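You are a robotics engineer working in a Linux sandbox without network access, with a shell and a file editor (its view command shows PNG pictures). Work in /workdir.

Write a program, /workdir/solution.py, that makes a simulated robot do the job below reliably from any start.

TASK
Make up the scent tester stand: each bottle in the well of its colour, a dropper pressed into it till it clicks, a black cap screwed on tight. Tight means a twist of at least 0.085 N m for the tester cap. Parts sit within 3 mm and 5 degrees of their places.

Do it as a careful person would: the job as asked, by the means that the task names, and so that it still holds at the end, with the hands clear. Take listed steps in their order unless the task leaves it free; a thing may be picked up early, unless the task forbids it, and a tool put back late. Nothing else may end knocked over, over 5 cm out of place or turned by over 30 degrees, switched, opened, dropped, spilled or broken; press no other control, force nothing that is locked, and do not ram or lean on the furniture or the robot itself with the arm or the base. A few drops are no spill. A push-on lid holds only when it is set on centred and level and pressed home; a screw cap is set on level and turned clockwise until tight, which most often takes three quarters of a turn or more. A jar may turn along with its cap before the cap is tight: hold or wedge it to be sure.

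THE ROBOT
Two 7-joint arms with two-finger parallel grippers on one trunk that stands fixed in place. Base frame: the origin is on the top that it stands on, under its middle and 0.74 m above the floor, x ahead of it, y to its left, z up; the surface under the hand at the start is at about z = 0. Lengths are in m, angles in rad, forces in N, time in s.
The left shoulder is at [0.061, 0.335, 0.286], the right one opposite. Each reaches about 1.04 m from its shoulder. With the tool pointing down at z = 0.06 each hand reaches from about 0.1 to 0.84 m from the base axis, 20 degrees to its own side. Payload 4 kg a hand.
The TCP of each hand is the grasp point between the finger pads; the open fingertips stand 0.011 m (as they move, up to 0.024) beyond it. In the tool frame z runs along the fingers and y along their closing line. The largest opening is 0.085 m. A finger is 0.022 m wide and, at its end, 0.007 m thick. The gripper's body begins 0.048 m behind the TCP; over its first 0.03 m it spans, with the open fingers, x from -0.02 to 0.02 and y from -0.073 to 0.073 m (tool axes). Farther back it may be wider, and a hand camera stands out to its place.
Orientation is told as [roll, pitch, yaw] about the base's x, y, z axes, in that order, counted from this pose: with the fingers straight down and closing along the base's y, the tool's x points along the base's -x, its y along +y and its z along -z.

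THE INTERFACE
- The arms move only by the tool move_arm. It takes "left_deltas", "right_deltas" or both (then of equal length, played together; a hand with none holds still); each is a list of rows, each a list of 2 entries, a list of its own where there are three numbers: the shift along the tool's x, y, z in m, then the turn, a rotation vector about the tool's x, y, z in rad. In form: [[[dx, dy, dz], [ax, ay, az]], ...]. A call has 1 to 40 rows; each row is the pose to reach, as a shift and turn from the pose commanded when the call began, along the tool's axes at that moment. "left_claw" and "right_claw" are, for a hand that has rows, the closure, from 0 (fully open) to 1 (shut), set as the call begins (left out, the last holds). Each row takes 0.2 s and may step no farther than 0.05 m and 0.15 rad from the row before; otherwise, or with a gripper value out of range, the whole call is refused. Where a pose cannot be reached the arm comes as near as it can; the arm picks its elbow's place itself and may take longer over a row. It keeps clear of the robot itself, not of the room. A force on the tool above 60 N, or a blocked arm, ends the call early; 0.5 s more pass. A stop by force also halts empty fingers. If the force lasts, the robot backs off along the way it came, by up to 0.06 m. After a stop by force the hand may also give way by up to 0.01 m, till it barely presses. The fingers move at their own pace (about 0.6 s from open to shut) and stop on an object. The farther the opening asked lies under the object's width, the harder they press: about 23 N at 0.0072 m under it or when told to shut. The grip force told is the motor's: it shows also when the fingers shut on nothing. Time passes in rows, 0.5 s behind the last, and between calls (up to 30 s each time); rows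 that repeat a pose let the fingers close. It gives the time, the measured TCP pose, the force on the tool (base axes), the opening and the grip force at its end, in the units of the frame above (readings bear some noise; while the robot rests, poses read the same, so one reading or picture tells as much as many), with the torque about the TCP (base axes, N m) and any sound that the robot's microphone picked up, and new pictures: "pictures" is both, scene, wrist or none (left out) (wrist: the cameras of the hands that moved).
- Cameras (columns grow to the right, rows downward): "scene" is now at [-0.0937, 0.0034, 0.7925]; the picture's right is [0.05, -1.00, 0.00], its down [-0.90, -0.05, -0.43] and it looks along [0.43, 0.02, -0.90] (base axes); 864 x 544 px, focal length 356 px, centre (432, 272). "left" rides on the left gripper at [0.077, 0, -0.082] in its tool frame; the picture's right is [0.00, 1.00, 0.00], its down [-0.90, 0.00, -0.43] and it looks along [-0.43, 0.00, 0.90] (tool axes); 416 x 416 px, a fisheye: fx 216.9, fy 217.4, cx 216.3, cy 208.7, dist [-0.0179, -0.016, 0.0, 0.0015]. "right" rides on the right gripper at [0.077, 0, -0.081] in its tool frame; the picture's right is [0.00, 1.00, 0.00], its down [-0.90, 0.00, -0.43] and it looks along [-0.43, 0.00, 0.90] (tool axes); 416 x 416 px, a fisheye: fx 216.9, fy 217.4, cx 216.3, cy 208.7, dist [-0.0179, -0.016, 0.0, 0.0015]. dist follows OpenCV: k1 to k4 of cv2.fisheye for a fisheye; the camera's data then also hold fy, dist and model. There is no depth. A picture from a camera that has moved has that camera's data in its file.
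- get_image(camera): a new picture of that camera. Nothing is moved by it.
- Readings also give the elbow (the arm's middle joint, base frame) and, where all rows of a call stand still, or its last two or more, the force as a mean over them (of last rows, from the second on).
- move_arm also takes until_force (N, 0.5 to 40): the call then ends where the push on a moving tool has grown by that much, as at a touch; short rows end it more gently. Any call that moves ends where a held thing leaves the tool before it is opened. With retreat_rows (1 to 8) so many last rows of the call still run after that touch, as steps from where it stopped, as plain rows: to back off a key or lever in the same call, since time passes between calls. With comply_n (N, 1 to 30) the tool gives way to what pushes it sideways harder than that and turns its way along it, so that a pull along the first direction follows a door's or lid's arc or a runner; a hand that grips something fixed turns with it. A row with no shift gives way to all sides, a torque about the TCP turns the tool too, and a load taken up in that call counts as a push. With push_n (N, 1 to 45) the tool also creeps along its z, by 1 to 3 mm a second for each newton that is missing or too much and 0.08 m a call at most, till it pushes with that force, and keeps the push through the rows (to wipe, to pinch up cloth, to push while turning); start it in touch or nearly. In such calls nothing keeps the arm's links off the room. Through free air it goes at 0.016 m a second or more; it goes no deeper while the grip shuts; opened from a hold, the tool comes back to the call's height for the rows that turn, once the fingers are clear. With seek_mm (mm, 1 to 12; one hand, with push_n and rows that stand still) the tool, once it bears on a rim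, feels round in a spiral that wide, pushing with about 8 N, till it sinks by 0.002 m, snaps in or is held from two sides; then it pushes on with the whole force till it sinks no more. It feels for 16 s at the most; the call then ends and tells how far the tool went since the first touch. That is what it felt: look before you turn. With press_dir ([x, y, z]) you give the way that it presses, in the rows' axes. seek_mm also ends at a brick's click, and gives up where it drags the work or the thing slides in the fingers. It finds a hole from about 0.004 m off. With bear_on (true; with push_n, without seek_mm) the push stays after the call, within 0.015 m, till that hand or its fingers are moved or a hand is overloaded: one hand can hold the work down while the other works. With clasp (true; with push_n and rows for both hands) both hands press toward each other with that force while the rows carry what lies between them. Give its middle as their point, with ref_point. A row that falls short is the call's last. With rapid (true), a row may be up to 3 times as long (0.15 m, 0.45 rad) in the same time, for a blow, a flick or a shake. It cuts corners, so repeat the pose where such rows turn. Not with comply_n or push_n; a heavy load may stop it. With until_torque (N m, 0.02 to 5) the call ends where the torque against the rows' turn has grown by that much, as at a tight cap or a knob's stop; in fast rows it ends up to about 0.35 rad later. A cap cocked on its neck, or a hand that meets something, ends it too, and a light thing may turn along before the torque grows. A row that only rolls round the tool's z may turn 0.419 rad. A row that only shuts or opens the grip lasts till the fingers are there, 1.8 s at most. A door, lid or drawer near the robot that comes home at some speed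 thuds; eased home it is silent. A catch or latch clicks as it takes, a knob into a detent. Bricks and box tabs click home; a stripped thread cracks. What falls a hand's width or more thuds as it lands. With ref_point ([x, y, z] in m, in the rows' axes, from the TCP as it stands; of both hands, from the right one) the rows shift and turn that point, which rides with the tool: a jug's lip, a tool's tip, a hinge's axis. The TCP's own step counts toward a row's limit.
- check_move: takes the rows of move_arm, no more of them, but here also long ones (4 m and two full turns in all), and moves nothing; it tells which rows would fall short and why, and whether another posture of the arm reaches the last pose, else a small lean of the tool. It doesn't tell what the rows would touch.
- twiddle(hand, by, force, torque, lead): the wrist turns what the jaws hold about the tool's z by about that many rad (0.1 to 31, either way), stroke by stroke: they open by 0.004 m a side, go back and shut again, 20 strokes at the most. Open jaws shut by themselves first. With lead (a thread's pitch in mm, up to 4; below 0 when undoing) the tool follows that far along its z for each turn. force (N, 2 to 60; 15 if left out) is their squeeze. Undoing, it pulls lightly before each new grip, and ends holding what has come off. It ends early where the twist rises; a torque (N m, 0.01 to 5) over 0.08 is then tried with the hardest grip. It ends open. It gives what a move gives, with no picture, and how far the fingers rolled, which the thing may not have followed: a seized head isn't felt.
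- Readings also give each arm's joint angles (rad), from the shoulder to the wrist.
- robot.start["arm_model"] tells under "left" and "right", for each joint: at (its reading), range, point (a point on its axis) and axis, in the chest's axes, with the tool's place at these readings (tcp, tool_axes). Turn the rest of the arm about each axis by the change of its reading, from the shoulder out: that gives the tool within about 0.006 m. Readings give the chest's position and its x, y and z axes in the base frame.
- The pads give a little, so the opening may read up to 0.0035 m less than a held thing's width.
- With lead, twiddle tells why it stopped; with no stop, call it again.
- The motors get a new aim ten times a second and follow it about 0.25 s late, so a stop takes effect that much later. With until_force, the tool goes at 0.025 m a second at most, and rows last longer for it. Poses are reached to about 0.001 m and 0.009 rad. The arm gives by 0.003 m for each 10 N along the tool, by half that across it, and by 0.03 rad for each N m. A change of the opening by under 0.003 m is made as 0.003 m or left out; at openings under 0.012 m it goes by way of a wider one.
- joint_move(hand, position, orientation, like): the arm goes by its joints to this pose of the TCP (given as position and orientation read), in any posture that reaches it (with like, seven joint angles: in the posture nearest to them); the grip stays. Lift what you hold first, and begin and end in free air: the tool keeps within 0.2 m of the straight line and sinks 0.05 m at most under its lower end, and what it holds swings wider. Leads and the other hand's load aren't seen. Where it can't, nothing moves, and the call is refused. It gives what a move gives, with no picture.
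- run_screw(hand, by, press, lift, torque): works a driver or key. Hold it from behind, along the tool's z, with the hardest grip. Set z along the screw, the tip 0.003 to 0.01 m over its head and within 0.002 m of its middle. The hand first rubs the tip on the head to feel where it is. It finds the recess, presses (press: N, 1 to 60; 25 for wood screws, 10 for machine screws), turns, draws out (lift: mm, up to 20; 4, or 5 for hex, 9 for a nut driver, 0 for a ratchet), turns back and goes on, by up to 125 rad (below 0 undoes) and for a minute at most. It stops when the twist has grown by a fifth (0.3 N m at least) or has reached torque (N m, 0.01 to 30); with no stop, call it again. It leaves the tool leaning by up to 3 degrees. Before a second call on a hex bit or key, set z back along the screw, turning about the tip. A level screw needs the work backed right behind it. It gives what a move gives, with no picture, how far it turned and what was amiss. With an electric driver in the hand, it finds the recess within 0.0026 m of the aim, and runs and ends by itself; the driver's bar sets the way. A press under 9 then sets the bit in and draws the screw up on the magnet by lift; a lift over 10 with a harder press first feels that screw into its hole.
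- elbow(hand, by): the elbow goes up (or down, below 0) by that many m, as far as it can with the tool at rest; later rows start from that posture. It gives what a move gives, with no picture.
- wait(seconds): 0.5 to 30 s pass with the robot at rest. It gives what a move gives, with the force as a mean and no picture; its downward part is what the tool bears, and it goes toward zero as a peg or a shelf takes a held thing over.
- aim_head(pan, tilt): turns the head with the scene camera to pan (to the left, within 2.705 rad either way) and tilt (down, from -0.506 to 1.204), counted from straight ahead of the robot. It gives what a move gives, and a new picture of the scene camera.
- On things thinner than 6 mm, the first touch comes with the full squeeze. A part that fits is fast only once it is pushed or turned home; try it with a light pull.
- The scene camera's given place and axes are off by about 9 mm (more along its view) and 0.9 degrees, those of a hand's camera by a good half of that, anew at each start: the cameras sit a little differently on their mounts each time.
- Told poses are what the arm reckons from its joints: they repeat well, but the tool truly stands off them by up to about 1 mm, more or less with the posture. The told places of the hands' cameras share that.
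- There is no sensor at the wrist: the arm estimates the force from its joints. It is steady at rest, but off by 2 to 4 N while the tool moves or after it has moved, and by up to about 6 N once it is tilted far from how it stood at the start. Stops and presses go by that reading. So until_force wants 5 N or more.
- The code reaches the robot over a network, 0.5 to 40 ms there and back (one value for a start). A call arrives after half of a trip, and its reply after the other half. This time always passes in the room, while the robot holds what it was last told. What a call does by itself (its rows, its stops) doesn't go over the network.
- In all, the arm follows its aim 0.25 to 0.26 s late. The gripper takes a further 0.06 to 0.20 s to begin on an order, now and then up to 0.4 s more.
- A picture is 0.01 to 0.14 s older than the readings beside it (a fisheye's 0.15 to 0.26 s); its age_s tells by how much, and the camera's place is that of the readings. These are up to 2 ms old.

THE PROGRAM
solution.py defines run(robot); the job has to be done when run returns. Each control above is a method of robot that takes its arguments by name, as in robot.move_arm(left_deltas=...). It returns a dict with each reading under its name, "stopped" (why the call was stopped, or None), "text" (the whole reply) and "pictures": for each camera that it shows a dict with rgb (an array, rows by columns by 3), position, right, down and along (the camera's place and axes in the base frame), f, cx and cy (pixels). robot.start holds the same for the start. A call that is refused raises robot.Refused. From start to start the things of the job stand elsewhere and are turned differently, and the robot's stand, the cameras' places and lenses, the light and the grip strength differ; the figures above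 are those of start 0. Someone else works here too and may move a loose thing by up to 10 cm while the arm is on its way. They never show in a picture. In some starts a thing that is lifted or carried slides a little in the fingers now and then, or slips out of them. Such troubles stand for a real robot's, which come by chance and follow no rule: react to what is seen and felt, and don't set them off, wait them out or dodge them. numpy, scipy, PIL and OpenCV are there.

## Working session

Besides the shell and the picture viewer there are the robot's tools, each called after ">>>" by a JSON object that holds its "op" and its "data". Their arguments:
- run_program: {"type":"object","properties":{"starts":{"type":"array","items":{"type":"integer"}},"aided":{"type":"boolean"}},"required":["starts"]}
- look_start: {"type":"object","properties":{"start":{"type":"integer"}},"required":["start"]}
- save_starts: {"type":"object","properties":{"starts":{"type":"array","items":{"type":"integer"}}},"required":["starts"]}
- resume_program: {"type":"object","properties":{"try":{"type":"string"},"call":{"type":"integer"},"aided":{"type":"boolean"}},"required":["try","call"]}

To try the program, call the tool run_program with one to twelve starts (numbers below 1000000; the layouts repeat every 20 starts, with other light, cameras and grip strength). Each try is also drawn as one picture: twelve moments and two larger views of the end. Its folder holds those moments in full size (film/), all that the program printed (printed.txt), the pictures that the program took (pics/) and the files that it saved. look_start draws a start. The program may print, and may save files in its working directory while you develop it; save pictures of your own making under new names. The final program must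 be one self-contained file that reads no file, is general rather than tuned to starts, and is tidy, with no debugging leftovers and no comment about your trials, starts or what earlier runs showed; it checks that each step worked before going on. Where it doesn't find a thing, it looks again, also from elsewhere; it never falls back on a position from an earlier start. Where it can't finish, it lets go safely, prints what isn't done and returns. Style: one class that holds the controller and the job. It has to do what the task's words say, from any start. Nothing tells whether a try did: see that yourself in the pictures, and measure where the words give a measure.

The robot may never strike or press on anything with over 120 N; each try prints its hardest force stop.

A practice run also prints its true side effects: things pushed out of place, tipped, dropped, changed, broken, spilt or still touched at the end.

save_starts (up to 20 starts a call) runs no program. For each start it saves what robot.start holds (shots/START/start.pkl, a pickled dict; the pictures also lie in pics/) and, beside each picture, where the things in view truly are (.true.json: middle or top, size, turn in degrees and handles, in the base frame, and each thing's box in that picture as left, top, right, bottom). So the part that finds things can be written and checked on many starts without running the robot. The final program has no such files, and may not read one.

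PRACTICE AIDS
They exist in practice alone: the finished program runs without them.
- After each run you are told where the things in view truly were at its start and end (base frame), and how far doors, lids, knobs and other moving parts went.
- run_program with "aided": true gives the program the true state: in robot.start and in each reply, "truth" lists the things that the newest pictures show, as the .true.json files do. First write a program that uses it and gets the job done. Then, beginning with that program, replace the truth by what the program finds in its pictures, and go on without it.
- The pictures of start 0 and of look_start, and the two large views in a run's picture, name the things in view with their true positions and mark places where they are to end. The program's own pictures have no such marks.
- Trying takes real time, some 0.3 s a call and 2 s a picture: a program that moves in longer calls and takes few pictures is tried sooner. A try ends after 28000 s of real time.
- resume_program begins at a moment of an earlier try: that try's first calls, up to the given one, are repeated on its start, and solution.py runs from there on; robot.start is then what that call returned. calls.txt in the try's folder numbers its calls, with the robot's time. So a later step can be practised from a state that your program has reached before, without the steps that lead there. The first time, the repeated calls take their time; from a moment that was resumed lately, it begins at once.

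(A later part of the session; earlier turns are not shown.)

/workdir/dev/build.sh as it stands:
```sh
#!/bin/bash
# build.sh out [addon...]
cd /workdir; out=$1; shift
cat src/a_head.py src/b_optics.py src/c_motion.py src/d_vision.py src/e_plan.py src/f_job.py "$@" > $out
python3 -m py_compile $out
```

>>> {"op": "run_program", "data": {"starts": [2,3,4,5,6,7,8,9], "aided": true}}

```text
start 2: the program ran to its end; ended at 1297 s after 732 calls; force stops 0; side effects: none; picture: runs/012_start2/film.png
truly, at the start (base frame, m): tester stand middle [0.26, 0.077, 0.015], turned 55.0 degrees; jasmine tester middle [0.485, 0.1, 0.037], turned -108.0 degrees; orange tester middle [0.447, 0.162, 0.037], turned -118.0 degrees; apple tester middle [0.149, 0.266, 0.037], turned 38.0 degrees; peony tester middle [0.396, 0.485, 0.037], turned 118.0 degrees; sandalwood tester middle [0.451, 0.298, 0.037], turned -117.0 degrees; dropper insert middle [0.566, -0.244, 0.007], turned 45.0 degrees; tester cap middle [0.478, -0.062, 0.013], turned 57.0 degrees; dropper insert middle [0.24, -0.331, 0.007], turned -54.0 degrees; tester cap middle [0.414, -0.041, 0.013], turned 75.0 degrees; dropper insert middle [0.528, 0.028, 0.007], turned -68.0 degrees; tester cap middle [0.583, -0.325, 0.013], turned -78.0 degrees; dropper insert middle [0.509, -0.235, 0.007], turned 2.0 degrees; tester cap middle [0.334, -0.24, 0.013], turned 87.0 degrees; dropper insert middle [0.201, -0.385, 0.007], turned 154.0 degrees; tester cap middle [0.446, -0.277, 0.013], turned -141.0 degrees
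truly, at the end (base frame, m): tester stand middle [0.26, 0.078, 0.015], turned 55.0 degrees; jasmine tester middle [0.191, -0.011, 0.049], turned -124.0 degrees; orange tester middle [0.224, 0.035, 0.049], turned -36.0 degrees; apple tester middle [0.256, 0.08, 0.049], turned 145.0 degrees; peony tester middle [0.288, 0.126, 0.049], turned -34.0 degrees; sandalwood tester middle [0.32, 0.172, 0.049], turned 145.0 degrees; tester cap middle [0.288, 0.126, 0.09], turned 26.0 degrees; tester cap middle [0.32, 0.172, 0.09], turned -156.0 degrees; tester cap middle [0.191, -0.011, 0.09], turned -95.0 degrees; tester cap middle [0.256, 0.08, 0.09], turned 25.0 degrees; tester cap middle [0.224, 0.035, 0.09], turned 83.0 degrees
END t 1297.4 level [3, 3, 3, 3, 3] pics 146

start 3: the program ran to its end; ended at 829 s after 600 calls; force stops 0; side effects: none; picture: runs/012_start3/film.png
truly, at the start (base frame, m): tester stand middle [0.282, 0.054, 0.015], turned 36.0 degrees; jasmine tester middle [0.493, 0.372, 0.037], turned 132.0 degrees; orange tester middle [0.313, 0.276, 0.037], turned 162.0 degrees; apple tester middle [0.492, 0.254, 0.037], turned 21.0 degrees; peony tester middle [0.243, 0.291, 0.037], turned -151.0 degrees; sandalwood tester middle [0.22, 0.496, 0.037], turned -107.0 degrees; dropper insert middle [0.315, -0.093, 0.007], turned 100.0 degrees; tester cap middle [0.506, -0.004, 0.013], turned -10.0 degrees; dropper insert middle [0.483, 0.184, 0.007], turned 20.0 degrees; tester cap middle [0.549, -0.249, 0.013], turned -176.0 degrees; dropper insert middle [0.285, -0.333, 0.007], turned 8.0 degrees; tester cap middle [0.213, -0.206, 0.013], turned 32.0 degrees; dropper insert middle [0.505, 0.1, 0.007], turned -74.0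 degrees; tester cap middle [0.372, -0.248, 0.013], turned 70.0 degrees; dropper insert middle [0.337, -0.39, 0.007], turned -162.0 degrees; tester cap middle [0.415, -0.348, 0.013], turned 168.0 degrees
truly, at the end (base frame, m): tester stand middle [0.282, 0.054, 0.015], turned 36.0 degrees; jasmine tester middle [0.188, -0.007, 0.049], turned 36.0 degrees; orange tester middle [0.233, 0.025, 0.049], turned -144.0 degrees; apple tester middle [0.279, 0.058, 0.049], turned -144.0 degrees; peony tester middle [0.324, 0.091, 0.049], turned -144.0 degrees; sandalwood tester middle [0.37, 0.124, 0.049], turned -144.0 degrees; dropper insert middle [0.233, 0.025, 0.091], turned 138.0 degrees; tester cap middle [0.506, -0.004, 0.013], turned -10.0 degrees; dropper insert middle [0.279, 0.058, 0.091], turned 143.0 degrees; tester cap middle [0.549, -0.249, 0.013], turned -176.0 degrees; dropper insert middle [0.324, 0.091, 0.091], turned 170.0 degrees; tester cap middle [0.213, -0.206, 0.013], turned 32.0 degrees; dropper insert middle [0.188, -0.007, 0.091], turned 141.0 degrees; tester cap middle [0.372, -0.248, 0.013], turned 70.0 degrees; dropper insert middle [0.393, -0.016, 0.008], turned -49.0 degrees; tester cap middle [0.415, -0.348, 0.013], turned 168.0 degrees
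Setback at 553 s: the dropper did not click
Setback at 570 s: the dropper did not click
Setback at 586 s: the dropper did not click
Setback at 614 s: the dropper cannot be seen from the left hand
Setback at 695 s: the dropper cannot be seen from the right hand
Setback at 710 s: the dropper cannot be seen from the left hand
Setback at 721 s: the dropper cannot be seen from the left hand
Setback at 736 s: the dropper cannot be seen from the right hand
Setback at 747 s: the dropper cannot be seen from the right hand
Setback at 763 s: the dropper cannot be seen from the left hand
Setback at 781 s: the dropper cannot be seen from the left hand
Setback at 792 s: the dropper cannot be seen from the left hand
Setback at 802 s: the dropper cannot be seen from the left hand
Setback at 814 s: the dropper cannot be seen from the left hand
END t 828.8 level [2, 2, 2, 2, 1] pics 125

start 4: the program ran to its end; ended at 1410 s after 807 calls; force stops 0; side effects: none; picture: runs/012_start4/film.png
truly, at the start (base frame, m): tester stand middle [0.439, 0.222, 0.015], turned -90.0 degrees; jasmine tester middle [0.318, 0.244, 0.037], turned -116.0 degrees; orange tester middle [0.521, 0.451, 0.037], turned -18.0 degrees; apple tester middle [0.199, 0.131, 0.037], turned -75.0 degrees; peony tester middle [0.401, 0.491, 0.037], turned 146.0 degrees; sandalwood tester middle [0.304, 0.353, 0.037], turned 17.0 degrees; dropper insert middle [0.277, -0.08, 0.007], turned -108.0 degrees; tester cap middle [0.464, -0.058, 0.013], turned 17.0 degrees; dropper insert middle [0.314, -0.315, 0.007], turned -107.0 degrees; tester cap middle [0.377, -0.324, 0.013], turned -95.0 degrees; dropper insert middle [0.335, 0.078, 0.007], turned 27.0 degrees; tester cap middle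 [0.149, -0.299, 0.013], turned 7.0 degrees; dropper insert middle [0.253, 0.065, 0.007], turned 138.0 degrees; tester cap middle [0.398, 0.013, 0.013], turned 92.0 degrees; dropper insert middle [0.279, -0.24, 0.007], turned -86.0 degrees; tester cap middle [0.204, -0.362, 0.013], turned 107.0 degrees
truly, at the end (base frame, m): tester stand middle [0.439, 0.222, 0.015], turned -90.0 degrees; jasmine tester middle [0.444, 0.334, 0.049], turned -178.0 degrees; orange tester middle [0.444, 0.278, 0.049], turned -91.0 degrees; apple tester middle [0.443, 0.222, 0.049], turned 0.0 degrees; peony tester middle [0.443, 0.166, 0.049], turned 0.0 degrees; sandalwood tester middle [0.443, 0.11, 0.049], turned -1.0 degrees; tester cap middle [0.444, 0.278, 0.09], turned 121.0 degrees; tester cap middle [0.444, 0.334, 0.09], turned 153.0 degrees; tester cap middle [0.443, 0.166, 0.09], turned 32.0 degrees; tester cap middle [0.443, 0.11, 0.09], turned 29.0 degrees; tester cap middle [0.443, 0.222, 0.09], turned 30.0 degrees
Setback at 551 s: the dropper does not go into its place
Setback at 579 s: the dropper does not go into its place
Setback at 606 s: the dropper does not go into its place
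END t 1410.3 level [3, 3, 3, 3, 3] pics 159

start 5: the program ran to its end; ended at 1293 s after 750 calls; force stops 0; side effects: none; picture: runs/012_start5/film.png
truly, at the start (base frame, m): tester stand middle [0.303, 0.14, 0.015], turned -13.0 degrees; jasmine tester middle [0.148, 0.644, 0.037], turned -29.0 degrees; orange tester middle [0.234, 0.448, 0.037], turned 107.0 degrees; apple tester middle [0.238, 0.247, 0.037], turned -156.0 degrees; peony tester middle [0.348, 0.442, 0.037], turned -71.0 degrees; sandalwood tester middle [0.465, 0.521, 0.037], turned -134.0 degrees; dropper insert middle [0.087, -0.031, 0.007], turned -148.0 degrees; tester cap middle [0.251, -0.226, 0.013], turned -97.0 degrees; dropper insert middle [0.419, -0.002, 0.007], turned -38.0 degrees; tester cap middle [0.481, -0.014, 0.013], turned 125.0 degrees; dropper insert middle [0.338, -0.246, 0.007], turned -23.0 degrees; tester cap middle [0.298, 0.001, 0.013], turned -161.0 degrees; dropper insert middle [0.216, -0.125, 0.007], turned -131.0 degrees; tester cap middle [0.189, 0.001, 0.013], turned -62.0 degrees; dropper insert middle [0.262, -0.046, 0.007], turned 25.0 degrees; tester cap middle [0.525, -0.264, 0.013], turned -70.0 degrees
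truly, at the end (base frame, m): tester stand middle [0.303, 0.14, 0.015], turned -13.0 degrees; jasmine tester middle [0.195, 0.17, 0.049], turned -103.0 degrees; orange tester middle [0.25, 0.157, 0.049], turned 79.0 degrees; apple tester middle [0.305, 0.145, 0.049], turned -102.0 degrees; peony tester middle [0.359, 0.132, 0.049], turned 167.0 degrees; sandalwood tester middle [0.413, 0.12, 0.049], turned 167.0 degrees; dropper insert middle [0.25, 0.157, 0.091], turned 154.0 degrees; tester cap middle [0.25, 0.157, 0.09], turned 49.0 degrees; tester cap middle [0.195, 0.17, 0.09], turned 45.0 degrees; tester cap middle [0.413, 0.12, 0.09], turned 18.0 degrees; tester cap middle [0.359, 0.132, 0.09], turned 105.0 degrees; tester cap middle [0.305, 0.145, 0.09], turned 109.0 degrees
END t 1293.2 level [3, 3, 3, 3, 3] pics 149

start 6: the program ran to its end; ended at 1367 s after 767 calls; force stops 0; side effects: none; picture: runs/012_start6/film.png
truly, at the start (base frame, m): tester stand middle [0.408, -0.038, 0.015], turned -85.0 degrees; jasmine tester middle [0.475, 0.195, 0.037], turned 144.0 degrees; orange tester middle [0.297, -0.024, 0.037], turned -73.0 degrees; apple tester middle [0.134, 0.195, 0.037], turned 73.0 degrees; peony tester middle [0.304, 0.324, 0.037], turned 128.0 degrees; sandalwood tester middle [0.349, 0.157, 0.037], turned 44.0 degrees; dropper insert middle [0.38, -0.366, 0.007], turned 105.0 degrees; tester cap middle [0.267, -0.548, 0.013], turned -138.0 degrees; dropper insert middle [0.325, -0.356, 0.007], turned -126.0 degrees; tester cap middle [0.191, -0.038, 0.013], turned 161.0 degrees; dropper insert middle [0.229, 0.032, 0.007], turned -180.0 degrees; tester cap middle [0.208, -0.222, 0.013], turned 8.0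 degrees; dropper insert middle [0.316, -0.169, 0.007], turned 124.0 degrees; tester cap middle [0.172, -0.374, 0.013], turned 177.0 degrees; dropper insert middle [0.501, 0.064, 0.007], turned 55.0 degrees; tester cap middle [0.254, -0.391, 0.013], turned -176.0 degrees
truly, at the end (base frame, m): tester stand middle [0.408, -0.038, 0.015], turned -85.0 degrees; jasmine tester middle [0.403, 0.074, 0.049], turned -175.0 degrees; orange tester middle [0.408, 0.018, 0.049], turned -175.0 degrees; apple tester middle [0.414, -0.038, 0.049], turned 5.0 degrees; peony tester middle [0.418, -0.093, 0.049], turned 95.0 degrees; sandalwood tester middle [0.423, -0.149, 0.049], turned 5.0 degrees; tester cap middle [0.423, -0.149, 0.09], turned -55.0 degrees; dropper insert middle [0.408, 0.018, 0.091], turned 107.0 degrees; tester cap middle [0.418, -0.093, 0.09], turned 6.0 degrees; tester cap middle [0.414, -0.038, 0.09], turned 3.0 degrees; tester cap middle [0.408, 0.018, 0.09], turned -10.0 degrees; tester cap middle [0.403, 0.074, 0.09], turned 18.0 degrees
Setback at 972 s: it found no way there; nothing moved
END t 1366.6 level [3, 3, 3, 3, 3] pics 152

start 7: the program ran to its end; ended at 1267 s after 733 calls; force stops 0; side effects: none; picture: runs/012_start7/film.png
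truly, at the start (base frame, m): tester stand middle [0.172, 0.15, 0.015], turned -93.0 degrees; jasmine tester middle [0.324, 0.322, 0.037], turned 90.0 degrees; orange tester middle [0.451, 0.371, 0.037], turned 97.0 degrees; apple tester middle [0.276, 0.089, 0.037], turned 118.0 degrees; peony tester middle [0.385, 0.493, 0.037], turned -166.0 degrees; sandalwood tester middle [0.382, 0.575, 0.037], turned 78.0 degrees; dropper insert middle [0.407, 0.101, 0.007], turned -171.0 degrees; tester cap middle [0.372, -0.221, 0.013], turned 97.0 degrees; dropper insert middle [0.342, 0.193, 0.007], turned 116.0 degrees; tester cap middle [0.193, -0.145, 0.013], turned -12.0 degrees; dropper insert middle [0.382, 0.27, 0.007], turned 63.0 degrees; tester cap middle [0.349, 0.005, 0.013], turned 40.0 degrees; dropper insert middle [0.426, 0.001, 0.007], turned -32.0 degrees; tester cap middle [0.23, -0.215, 0.013], turned -44.0 degrees; dropper insert middle [0.265, -0.115, 0.007], turned -131.0 degrees; tester cap middle [0.347, 0.069, 0.013], turned 100.0 degrees
truly, at the end (base frame, m): tester stand middle [0.172, 0.15, 0.015], turned -93.0 degrees; jasmine tester middle [0.183, 0.262, 0.049], turned 88.0 degrees; orange tester middle [0.18, 0.206, 0.049], turned 88.0 degrees; apple tester middle [0.177, 0.15, 0.049], turned 177.0 degrees; peony tester middle [0.175, 0.094, 0.049], turned 177.0 degrees; sandalwood tester middle [0.171, 0.039, 0.049], turned -93.0 degrees; tester cap middle [0.175, 0.094, 0.09], turned 26.0 degrees; tester cap middle [0.18, 0.206, 0.09], turned 88.0 degrees; dropper insert middle [0.177, 0.15, 0.091], turned 164.0 degrees; tester cap middle [0.171, 0.039, 0.09], turned 27.0 degrees; tester cap middle [0.177, 0.15, 0.09], turned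 58.0 degrees; tester cap middle [0.183, 0.262, 0.09], turned -62.0 degrees
END t 1267.5 level [3, 3, 3, 3, 3] pics 146

start 8: the program ran to its end; ended at 1276 s after 736 calls; force stops 0; side effects: none; picture: runs/012_start8/film.png
truly, at the start (base frame, m): tester stand middle [0.298, 0.003, 0.015], turned 179.0 degrees; jasmine tester middle [0.191, 0.461, 0.037], turned -33.0 degrees; orange tester middle [0.223, 0.287, 0.037], turned -115.0 degrees; apple tester middle [0.357, 0.37, 0.037], turned 103.0 degrees; peony tester middle [0.398, 0.239, 0.037], turned 8.0 degrees; sandalwood tester middle [0.476, 0.301, 0.037], turned -25.0 degrees; dropper insert middle [0.071, -0.163, 0.008], turned -139.0 degrees; tester cap middle [0.362, -0.181, 0.013], turned -71.0 degrees; dropper insert middle [0.5, -0.255, 0.007], turned -156.0 degrees; tester cap middle [0.427, -0.224, 0.013], turned 16.0 degrees; dropper insert middle [0.274, 0.108, 0.007], turned 2.0 degrees; tester cap middle [0.446, 0.103, 0.013], turned 87.0 degrees; dropper insert middle [0.196, -0.173, 0.007], turned -110.0 degrees; tester cap middle [0.183, -0.122, 0.013], turned -170.0 degrees; dropper insert middle [0.271, -0.301, 0.007], turned -140.0 degrees; tester cap middle [0.261, -0.386, 0.013], turned 163.0 degrees
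truly, at the end (base frame, m): tester stand middle [0.298, 0.003, 0.015], turned 179.0 degrees; jasmine tester middle [0.409, -0.004, 0.049], turned -90.0 degrees; orange tester middle [0.353, -0.003, 0.049], turned -90.0 degrees; apple tester middle [0.298, -0.002, 0.049], turned 1.0 degrees; peony tester middle [0.242, -0.001, 0.049], turned -89.0 degrees; sandalwood tester middle [0.186, 0.0, 0.049], turned -91.0 degrees; dropper insert middle [0.186, 0.0, 0.091], turned 157.0 degrees; tester cap middle [0.298, -0.002, 0.09], turned 30.0 degrees; tester cap middle [0.409, -0.004, 0.09], turned 16.0 degrees; tester cap middle [0.242, -0.001, 0.09], turned 30.0 degrees; tester cap middle [0.353, -0.003, 0.09], turned 41.0 degrees; tester cap middle [0.186, 0.0, 0.09], turned 41.0 degrees
END t 1275.7 level [3, 3, 3, 3, 3] pics 146

start 9: the program ran to its end; ended at 1437 s after 871 calls; force stops 0; side effects: none; picture: runs/012_start9/film.png
truly, at the start (base frame, m): tester stand middle [0.488, 0.348, 0.015], turned -92.0 degrees; jasmine tester middle [0.203, 0.405, 0.037], turned -104.0 degrees; orange tester middle [0.274, 0.123, 0.037], turned -171.0 degrees; apple tester middle [0.299, -0.031, 0.037], turned 64.0 degrees; peony tester middle [0.454, 0.143, 0.037], turned -97.0 degrees; sandalwood tester middle [0.309, 0.475, 0.037], turned 152.0 degrees; dropper insert middle [0.395, -0.282, 0.007], turned -149.0 degrees; tester cap middle [0.526, -0.2, 0.013], turned 81.0 degrees; dropper insert middle [0.386, -0.234, 0.007], turned -70.0 degrees; tester cap middle [0.189, -0.074, 0.013], turned 68.0 degrees; dropper insert middle [0.441, -0.313, 0.007], turned 153.0 degrees; tester cap middle [0.198, -0.32, 0.013], turned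 -144.0 degrees; dropper insert middle [0.302, -0.345, 0.007], turned -28.0 degrees; tester cap middle [0.184, -0.016, 0.013], turned 89.0 degrees; dropper insert middle [0.263, 0.032, 0.007], turned -103.0 degrees; tester cap middle [0.422, -0.076, 0.013], turned 56.0 degrees
truly, at the end (base frame, m): tester stand middle [0.488, 0.348, 0.015], turned -92.0 degrees; jasmine tester middle [0.497, 0.46, 0.049], turned -91.0 degrees; orange tester middle [0.495, 0.404, 0.049], turned -92.0 degrees; apple tester middle [0.493, 0.348, 0.049], turned 179.0 degrees; peony tester middle [0.491, 0.292, 0.049], turned 179.0 degrees; sandalwood tester middle [0.49, 0.236, 0.049], turned 178.0 degrees; tester cap middle [0.49, 0.236, 0.09], turned -34.0 degrees; tester cap middle [0.495, 0.404, 0.09], turned 149.0 degrees; tester cap middle [0.497, 0.46, 0.09], turned -15.0 degrees; tester cap middle [0.493, 0.348, 0.09], turned -31.0 degrees; tester cap middle [0.491, 0.292, 0.09], turned 121.0 degrees
Setback at 249 s: the bottle slipped out of the left hand
Setback at 622 s: the left hand got no proper hold on the dropper
Setback at 643 s: the left hand got no proper hold on the dropper
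Setback at 664 s: the left hand got no proper hold on the dropper
END t 1436.7 level [3, 3, 3, 3, 3] pics 172
```

```bash
cd /workdir
grep -n "SETBACK\|FORGET\|STOCK\|FOLLOW\|NOPLAN" runs/012_start*/trace.txt | cut -c6-200
```

```text
012_start2/trace.txt:31:   78.2 FORGET dropper [119.3, 213.9] true off 604
012_start2/trace.txt:32:   78.2 STOCK [('bottle', 5), ('dropper', 5), ('cap', 5)] [0, 1, 2, 3, 4] false [('cap', [582.9, -326.5]), ('dropper', [508.8, -234.7]), ('dropper', [566.2, -244.7]), ('ca
012_start3/trace.txt:31:   79.1 STOCK [('bottle', 5), ('dropper', 5), ('cap', 5)] [1, 2, 3, 4] false [('cap', [547.7, -248.6]), ('dropper', [287.6, -334.9]), ('cap', [370.7, -247.8]), ('cap', [50
012_start3/trace.txt:367:  552.9 SETBACK RuntimeError('the dropper did not click') ['advance', 'insert', 'click_in']
012_start3/trace.txt:382:  569.6 SETBACK RuntimeError('the dropper did not click') ['advance', 'insert', 'click_in']
012_start3/trace.txt:397:  586.1 SETBACK RuntimeError('the dropper did not click') ['advance', 'insert', 'click_in']
012_start3/trace.txt:416:  614.0 SETBACK RuntimeError('the dropper cannot be seen from the left hand') ['advance', 'close_in']
012_start3/trace.txt:472:  695.2 SETBACK RuntimeError('the dropper cannot be seen from the right hand') ['advance', 'close_in']
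012_start3/trace.txt:483:  710.1 SETBACK RuntimeError('the dropper cannot be seen from the left hand') ['advance', 'close_in']
012_start3/trace.txt:493:  720.6 SETBACK RuntimeError('the dropper cannot be seen from the left hand') ['advance', 'close_in']
012_start3/trace.txt:499:  729.9 FOLLOW stand 109 0.55 0.55 [-0.9, -1.1, 0.0]
012_start3/trace.txt:505:  735.9 SETBACK RuntimeError('the dropper cannot be seen from the right hand') ['advance', 'close_in']
012_start3/trace.txt:513:  744.9 FOLLOW stand 112 0.53 0.43 [-0.0, 0.3, 0.0]
012_start3/trace.txt:516:  747.2 SETBACK RuntimeError('the dropper cannot be seen from the right hand') ['advance', 'close_in']
012_start3/trace.txt:527:  763.0 SETBACK RuntimeError('the dropper cannot be seen from the left hand') ['advance', 'close_in']
012_start3/trace.txt:538:  781.2 SETBACK RuntimeError('the dropper cannot be seen from the left hand') ['advance', 'close_in']
012_start3/trace.txt:548:  792.2 SETBACK RuntimeError('the dropper cannot be seen from the left hand') ['advance', 'close_in']
012_start3/trace.txt:558:  802.5 SETBACK RuntimeError('the dropper cannot be seen from the left hand') ['advance', 'close_in']
012_start3/trace.txt:568:  813.8 SETBACK RuntimeError('the dropper cannot be seen from the left hand') ['advance', 'close_in']
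012_start3/trace.txt:579:  828.8 SETBACK RuntimeError('the dropper cannot be seen from the right hand') ['advance', 'close_in']
012_start4/trace.txt:35:   94.5 STOCK [('bottle', 5), ('dropper', 5), ('cap', 5)] [0, 1, 2, 3, 4] false [('cap', [149.4, -299.6]), ('cap', [376.7, -324.4]), ('dropper', [314.2, -315.8]), ('droppe
012_start4/trace.txt:231:  355.6 FOLLOW stand 54 0.53 0.50 [0.4, 0.9, 0.0]
012_start4/trace.txt:361:  550.7 SETBACK RuntimeError('the dropper does not go into its place') ['advance', 'insert', 'lower', 'lower']
012_start4/trace.txt:375:  578.7 SETBACK RuntimeError('the dropper does not go into its place') ['advance', 'insert', 'lower', 'lower']
012_start4/trace.txt:389:  606.4 SETBACK RuntimeError('the dropper does not go into its place') ['advance', 'insert', 'lower', 'lower']
012_start4/trace.txt:493:  755.1 FOLLOW board 109 0.51 1.00 [-0.3, 0.4, 0.0]
012_start5/trace.txt:31:   78.4 STOCK [('bottle', 5), ('dropper', 5), ('cap', 5)] [0, 1, 2, 3] false [('cap', [250.7, -226.5]), ('dropper', [337.0, -245.3]), ('dropper', [216.7, -125.5]), ('cap',
012_start5/trace.txt:65:  138.1 FORGET dropper [371.3, 483.3] true off 540
012_start5/trace.txt:390:  576.2 FOLLOW board 89 0.50 0.81 [0.4, -0.1, 0.0]
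012_start6/trace.txt:31:   76.6 STOCK [('bottle', 5), ('dropper', 5), ('cap', 5)] [0, 1, 2, 4] false [('cap', [267.8, -548.3]), ('cap', [172.1, -374.5]), ('cap', [188.7, -37.7]), ('cap', [207.7, 
012_start6/trace.txt:320:  498.4 FOLLOW board 74 0.50 1.00 [1.0, 0.5, 0.0]
012_start6/trace.txt:334:  523.9 FOLLOW board 77 0.50 1.00 [0.8, -3.1, 0.0]
012_start6/trace.txt:569:  972.2 SETBACK Refused('it found no way there; nothing moved') ['advance', 'insert', 'line_up', 'attempt', 'travel', 'swing', 'command', 'command', 'call', '_answer']
012_start7/trace.txt:31:   79.4 STOCK [('bottle', 5), ('dropper', 5), ('cap', 5)] [0, 1, 2, 3, 4] false [('cap', [230.3, -215.1]), ('cap', [371.1, -220.2]), ('cap', [193.0, -145.2]), ('cap', [349
012_start7/trace.txt:369:  550.4 FOLLOW board 85 0.53 0.97 [0.4, -1.0, 0.0]
012_start7/trace.txt:373:  553.9 FOLLOW board 86 0.55 0.97 [-0.2, 0.2, 0.0]
012_start7/trace.txt:377:  557.3 FOLLOW board 87 0.45 0.73 [0.3, 0.2, 0.0]
012_start7/trace.txt:536:  886.2 FOLLOW stand 116 0.46 0.39 [-0.2, -0.3, 0.0]
012_start8/trace.txt:32:   84.0 STOCK [('bottle', 5), ('dropper', 5), ('cap', 5)] [0, 1, 2, 3, 4] false [('dropper', [499.6, -256.0]), ('cap', [362.8, -183.2]), ('cap', [426.6, -223.3]), ('cap', 
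012_start8/trace.txt:471:  742.9 FORGET cap [427.2, -223.7] true off 232
012_start8/trace.txt:590: 1007.2 FOLLOW stand 126 0.50 0.37 [0.7, -0.2, 0.0]
012_start8/trace.txt:591: 1007.2 FOLLOW board 126 0.46 0.68 [0.2, -0.9, 0.0]
012_start8/trace.txt:595: 1010.2 FOLLOW board 127 0.42 0.51 [1.6, -0.3, 0.0]
012_start8/trace.txt:652: 1145.3 FOLLOW board 136 0.43 0.51 [-12.5, -9.3, 0.0]
012_start9/trace.txt:31:   73.2 STOCK [('bottle', 5), ('dropper', 5), ('cap', 5)] [0, 1, 2, 3, 4] false [('cap', [197.3, -319.6]), ('cap', [526.8, -198.3]), ('dropper', [384.7, -233.5]), ('droppe
012_start9/trace.txt:127:  209.4 FOLLOW stand 33 0.47 0.49 [2.3, -0.1, 0.0]
012_start9/trace.txt:163:  248.8 SETBACK RuntimeError('the bottle slipped out of the left hand') ['advance', 'pick', 'pick', 'reach', 'glide', 'command', 'command']
012_start9/trace.txt:314:  460.0 FOLLOW stand 73 0.54 0.64 [0.5, -0.4, 0.0]
012_start9/trace.txt:358:  517.8 FOLLOW stand 83 0.48 0.64 [0.0, -0.2, 0.0]
012_start9/trace.txt:442:  622.0 SETBACK RuntimeError('the left hand got no proper hold on the dropper') ['advance', 'hand_over']
012_start9/trace.txt:458:  642.9 SETBACK RuntimeError('the left hand got no proper hold on the dropper') ['advance', 'hand_over']
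012_start9/trace.txt:474:  663.5 SETBACK RuntimeError('the left hand got no proper hold on the dropper') ['advance', 'hand_over']
```

```bash
cd /workdir && awk '$1>490 && $1<650' runs/012_start3/trace.txt | grep -v "swing\|set_opening" | cut -c1-230
```

```text
  494.3 LOOK 76 right close_in
  494.3 PLAN dropper [0.336, -0.389, 0.008] right well 3 cost 1.06 lean 12 open 0.028 pass True off [0.0175, 0.0, 0.0187]
  496.8    glide<reach<go_on r dt 2.5 [0.3402, -0.3762, 0.0626] w 0.0275 F [-0.4, 2.7, 2.9] q [-0.47, 0.46, -0.08, 2.37, -0.51, 0.37, -1.03]   
  497.8 LOOK 77 right close_in
  497.8 PLAN dropper [0.336, -0.389, 0.008] right well 3 cost 1.09 lean 12 open 0.028 pass True off [0.0175, 0.0, 0.0187]
  500.1    glide<reach<go_on r dt 2.3 [0.3414, -0.377, 0.0629] w 0.0275 F [0.9, 1.0, 0.2] q [-0.47, 0.46, -0.08, 2.38, -0.53, 0.36, -1.04]   
  500.1 PICK dropper dropper insert well None err [0.5, 0.9, 0.7] clues [-13.49, -35.78, -8.35] yaw -111 -162.0
  502.0    glide<feel_to<pick r dt 1.9 [0.3407, -0.3768, 0.0293] w 0.0275 F [-0.5, 2.8, 2.2] q [-0.54, 0.58, -0.18, 2.4, -0.59, 0.22, -0.96]  {'until_force': 10.0} 
  504.7    glide<reach<pick r dt 1.6 [0.3407, -0.3773, 0.1799] w 0.0108 F [0.1, 2.5, 1.1] q [-0.33, 0.13, 0.09, 2.22, -0.31, 0.83, -1.31]   
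  505.7 LOOK 78 right pick
  505.7 HELD right dropper 1 change [-0.2, 0.0, -0.9] turn 0.0 err [0.3, -0.8, -1.1] tilt 102.3 101 score [[0.51, 0.77]]
  524.8 LOOK 79 right hand_over
  526.0 LOOK 80 left hand_over
  526.0 HELD right dropper 2 change [-0.2, 0.0, 0.0] turn 1.2 err [0.3, 1.1, -1.1] tilt 44.0 44 score [[0.63, 0.76], [0.38, 0.32]]
  528.1    glide<reach<hand_over l dt 2.1 [0.3902, 0.0303, 0.1966] w 0.0275 F [0.6, -0.4, -0.2] q [0.22, 0.39, -0.04, 2.13, -1.16, 0.8, 0.67]   
  530.1    glide<feel_to<hand_over l dt 2.0 [0.389, 0.0157, 0.1819] w 0.0275 F [-0.2, 0.1, -0.1] q [0.24, 0.43, -0.07, 2.14, -1.23, 0.74, 0.72]  {'until_force': 10.0} 
  533.1    glide<reach<hand_over r dt 1.1 [0.3892, -0.075, 0.2149] w 0.0275 F [0.5, 3.8, 3.9] q [0.13, 0.34, 0.02, 2.15, -1.09, 0.93, 2.28]   
  534.2 LOOK 81 left hand_over
  535.4 LOOK 82 right hand_over
  535.4 HELD left dropper 2 change [1.9, 0.0, -1.8] turn -7.8 err [-0.0, 0.0, 1.5] tilt 44.6 44 score [[0.48, 0.72], [0.78, 0.3]]
  541.0 LOOK 83 left line_up
  541.0 HELD left dropper 1 change [0.0, -0.0, -0.1] turn -0.0 err [0.7, 0.2, 1.6] tilt 0.1 8 score [[0.37, 0.71]]
  542.2    glide<reach<go_on l dt 1.2 [0.3221, 0.0951, 0.1473] w 0.0128 F [-0.2, -0.1, -0.2] q [0.69, 0.26, -0.01, 2.18, -0.05, 0.57, 0.28]   
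  543.2 LOOK 84 left line_up
  543.2 HELD left dropper 1 change [-0.6, 0.0, 4.5] turn -0.0 err [0.4, 0.1, -2.6] tilt 0.1 8 score [[0.44, 0.76]]
  544.4    glide<reach<go_on l dt 1.2 [0.3222, 0.0946, 0.1517] w 0.0128 F [0.3, -0.8, -0.9] q [0.67, 0.25, -0.02, 2.17, -0.06, 0.59, 0.3]   
  544.4 AIM dropper dropper insert well 3 miss [-0.2, -1.2] tilt 8
  546.5    glide<lower<lower l dt 2.1 [0.3219, 0.0948, 0.1204] w 0.0128 F [-0.7, -0.5, 2.2] q [0.68, 0.32, -0.02, 2.22, -0.06, 0.47, 0.3]  {'until_force': 7.0} ['stopped in row 2 (left hand): the force on the tool changed by as mu
  546.5 LOWERED dropper height 3.2
  548.6    press<click_in<insert l dt 2.1 [0.3234, 0.0941, 0.1163] w 0.0124 F [-2.1, 2.4, 14.3] q [0.68, 0.33, -0.02, 2.22, -0.06, 0.45, 0.3]  {'push_n': 18.0} 
  550.8    press<click_in<insert l dt 2.2 [0.3239, 0.0931, 0.1156] w 0.0124 F [-3.5, 4.1, 23.2] q [0.68, 0.33, -0.03, 2.23, -0.06, 0.44, 0.3]  {'push_n': 24.0} 
  552.9    press<click_in<insert l dt 2.1 [0.3248, 0.0927, 0.115] w 0.0124 F [-5.5, 3.5, 30.4] q [0.67, 0.33, -0.03, 2.23, -0.06, 0.43, 0.31]  {'push_n': 32.0} 
  552.9 SETBACK RuntimeError('the dropper did not click') ['advance', 'insert', 'click_in']
  553.8    glide<rise<recover l dt 0.9 [0.3235, 0.0927, 0.166] w 0.0124 F [-0.6, -1.3, -2.6] q [0.68, 0.22, -0.02, 2.14, -0.05, 0.64, 0.28]   
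  557.6 LOOK 85 left line_up
  557.6 HELD left dropper 1 change [0.2, 0.0, -1.2] turn 0.0 err [1.0, -0.1, -4.3] tilt 0.2 15 score [[0.35, 0.73]]
  558.9    glide<reach<go_on l dt 1.3 [0.3207, 0.093, 0.1505] w 0.0124 F [-1.2, 0.2, 0.3] q [0.8, 0.25, 0.03, 2.17, 0.08, 0.6, -0.42]   
  559.9 LOOK 86 left line_up
  559.9 HELD left dropper 1 change [-0.1, 0.0, 0.4] turn -0.0 err [0.7, 0.1, -4.5] tilt 0.3 15 score [[0.39, 0.73]]
  560.9    glide<reach<go_on l dt 1.0 [0.3205, 0.0929, 0.15] w 0.0124 F [-0.4, -0.7, -0.7] q [0.8, 0.25, 0.03, 2.17, 0.07, 0.59, -0.41]   
  560.9 AIM dropper dropper insert well 3 miss [-0.3, -0.9] tilt 15
  563.2    glide<lower<lower l dt 2.3 [0.3199, 0.0924, 0.1182] w 0.0124 F [-0.7, -1.4, 0.6] q [0.8, 0.32, 0.03, 2.22, 0.08, 0.47, -0.43]  {'until_force': 7.0} ['stopped in row 2 (left hand): the force on the tool changed by as muc
  563.2 LOWERED dropper height 1.8
  565.3    press<click_in<insert l dt 2.1 [0.322, 0.0909, 0.1173] w 0.0124 F [-2.4, 0.5, 17.8] q [0.81, 0.33, 0.04, 2.22, 0.09, 0.46, -0.43]  {'push_n': 18.0} 
  567.5    press<click_in<insert l dt 2.2 [0.3227, 0.0901, 0.1171] w 0.0124 F [-3.5, 1.0, 24.5] q [0.81, 0.33, 0.04, 2.22, 0.09, 0.45, -0.44]  {'push_n': 24.0} 
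  569.6    press<click_in<insert l dt 2.1 [0.3221, 0.0901, 0.1148] w 0.0124 F [-7.0, 1.6, 30.4] q [0.8, 0.34, 0.03, 2.22, 0.08, 0.45, -0.43]  {'push_n': 32.0} 
  569.6 SETBACK RuntimeError('the dropper did not click') ['advance', 'insert', 'click_in']
  570.5    glide<rise<recover l dt 0.9 [0.3219, 0.091, 0.1666] w 0.0124 F [-0.5, -0.1, -1.2] q [0.79, 0.22, 0.02, 2.13, 0.07, 0.66, -0.41]   
  574.2 LOOK 87 left line_up
  574.2 HELD left dropper 1 change [0.1, 0.0, -1.0] turn -0.0 err [0.6, -0.0, -3.8] tilt 0.3 15 score [[0.36, 0.72]]
  575.4    glide<reach<go_on l dt 1.2 [0.3194, 0.0905, 0.1486] w 0.0124 F [-0.7, -0.5, -0.1] q [0.84, 0.28, -0.0, 2.13, 0.19, 0.65, -1.09]   
  576.5 LOOK 88 left line_up
  576.5 HELD left dropper 1 change [-0.0, -0.0, 0.2] turn 0.0 err [1.2, -0.1, -4.3] tilt 0.2 15 score [[0.41, 0.72]]
  577.5    glide<reach<go_on l dt 1.0 [0.3205, 0.0903, 0.149] w 0.0124 F [-1.2, -0.5, -0.6] q [0.84, 0.28, -0.0, 2.13, 0.19, 0.66, -1.09]   
  577.5 AIM dropper dropper insert well 3 miss [0.4, -0.8] tilt 15
  579.7    glide<lower<lower l dt 2.2 [0.3192, 0.0907, 0.1172] w 0.0124 F [-1.1, -0.2, 1.0] q [0.85, 0.35, 0.01, 2.18, 0.21, 0.54, -1.12]  {'until_force': 7.0} ['stopped in row 2 (left hand): the force on the tool changed by as mu
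  579.7 LOWERED dropper height 1.7
  581.9    press<click_in<insert l dt 2.2 [0.3213, 0.0893, 0.1168] w 0.0124 F [-4.3, 0.7, 17.0] q [0.86, 0.35, 0.02, 2.18, 0.22, 0.53, -1.13]  {'push_n': 18.0} 
  584.0    press<click_in<insert l dt 2.1 [0.3214, 0.0886, 0.1169] w 0.0124 F [-4.7, 0.6, 21.6] q [0.86, 0.35, 0.02, 2.18, 0.22, 0.53, -1.13]  {'push_n': 24.0} 
  586.1    press<click_in<insert l dt 2.1 [0.3224, 0.0873, 0.1165] w 0.0124 F [-6.8, 1.8, 33.3] q [0.86, 0.35, 0.02, 2.18, 0.22, 0.52, -1.13]  {'push_n': 32.0} 
  586.1 SETBACK RuntimeError('the dropper did not click') ['advance', 'insert', 'click_in']
  587.0    glide<rise<recover l dt 0.9 [0.3222, 0.0907, 0.1651] w 0.0124 F [-0.3, -1.6, -1.4] q [0.82, 0.26, -0.01, 2.09, 0.17, 0.72, -1.06]   
  596.1 LOOK 89 left set_down
  597.9    glide<reach<set_down l dt 1.8 [0.3906, -0.0191, 0.0545] w 0.0124 F [-1.4, -1.4, 0.5] q [0.36, 0.93, -0.04, 1.59, -0.75, 1.09, -0.66]   
  599.2    glide<set_down<advance l dt 1.3 [0.3911, -0.018, 0.0347] w 0.0124 F [-0.3, -1.7, 0.6] q [0.36, 0.97, -0.05, 1.59, -0.76, 1.06, -0.64]  {'until_force': 7.0} 
  601.7    glide<reach<set_down l dt 1.6 [0.3911, -0.0193, 0.1799] w 0.0275 F [1.0, -0.7, -1.6] q [0.38, 0.71, -0.03, 1.54, -0.7, 1.3, -0.85]   
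  602.7 LOOK 90 left set_down
  602.7 PLAN dropper [0.38, -0.029, 0.008] left well 3 cost 0.78 lean 12 open 0.028 pass True off [0.0175, 0.0, 0.0187]
  607.4 LOOK 91 left close_in
  607.4 PLAN dropper [0.38, -0.029, 0.008] left well 3 cost 0.74 lean 12 open 0.028 pass True off [0.0175, 0.0, 0.0187]
  610.1    glide<reach<go_on l dt 2.7 [0.3702, -0.0382, 0.0631] w 0.0275 F [-1.2, -0.5, 0.6] q [0.71, 0.72, -0.03, 1.72, -0.3, 0.74, -1.29]   
  611.1 LOOK 92 left close_in
  611.1 PLAN dropper [0.38, -0.029, 0.008] left well 3 cost 0.76 lean 12 open 0.028 pass True off [0.0175, 0.0, 0.0187]
  614.0    glide<reach<go_on l dt 2.9 [0.3712, -0.0388, 0.0629] w 0.0275 F [-0.2, -0.6, -1.0] q [0.72, 0.72, -0.02, 1.71, -0.29, 0.75, -1.3]   
  614.0 SETBACK RuntimeError('the dropper cannot be seen from the left hand') ['advance', 'close_in']
  615.4    glide<rise<recover l dt 1.4 [0.3701, -0.0384, 0.1801] w 0.0275 F [-0.1, -1.2, -1.4] q [0.74, 0.53, 0.01, 1.6, -0.25, 1.04, -1.39]   
  615.4 PLAN dropper [0.283, -0.332, 0.008] left well 3 cost 0.83 lean 12 open 0.028 pass True off [0.0175, 0.0, 0.0187]
  620.1 LOOK 93 left close_in
  620.1 PLAN dropper [0.285, -0.334, 0.008] left well 3 cost 0.77 lean 12 open 0.028 pass True off [0.0175, 0.0, 0.0187]
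  622.5    glide<reach<go_on l dt 2.4 [0.279, -0.3463, 0.0628] w 0.0275 F [-1.7, -0.8, 0.1] q [1.18, 1.09, -0.0, 0.85, -0.19, 1.07, -2.16]   
  623.5 LOOK 94 left close_in
  623.5 PLAN dropper [0.285, -0.333, 0.008] left well 3 cost 0.79 lean 12 open 0.028 pass True off [0.0175, -0.0, 0.0187]
  627.7    glide<reach<go_on l dt 4.2 [0.2787, -0.3446, 0.0628] w 0.0275 F [-0.8, -1.7, -0.2] q [1.18, 1.09, -0.01, 0.85, -0.19, 1.07, -2.14]   
  627.7 PICK dropper dropper insert well None err [-70.2, 70.1, 319.4] clues [21.91, 37.06, -9.26] yaw 59 -49.0
  629.6    glide<feel_to<pick l dt 1.9 [0.278, -0.3431, 0.0295] w 0.0275 F [-0.4, -0.9, 0.5] q [1.18, 1.13, -0.01, 0.87, -0.19, 1.01, -2.12]  {'until_force': 10.0} 
  632.4    glide<reach<pick l dt 1.7 [0.279, -0.3441, 0.1796] w 0.0108 F [-0.5, -0.7, 0.3] q [1.18, 1.0, 0.01, 0.67, -0.19, 1.35, -2.18]   
  633.4 LOOK 95 left pick
  633.4 HELD left dropper 1 change [-0.4, -0.0, -1.8] turn 0.0 err [352.0, -68.9, 78.1] tilt 102.3 103 score [[0.67, 0.72]]
```

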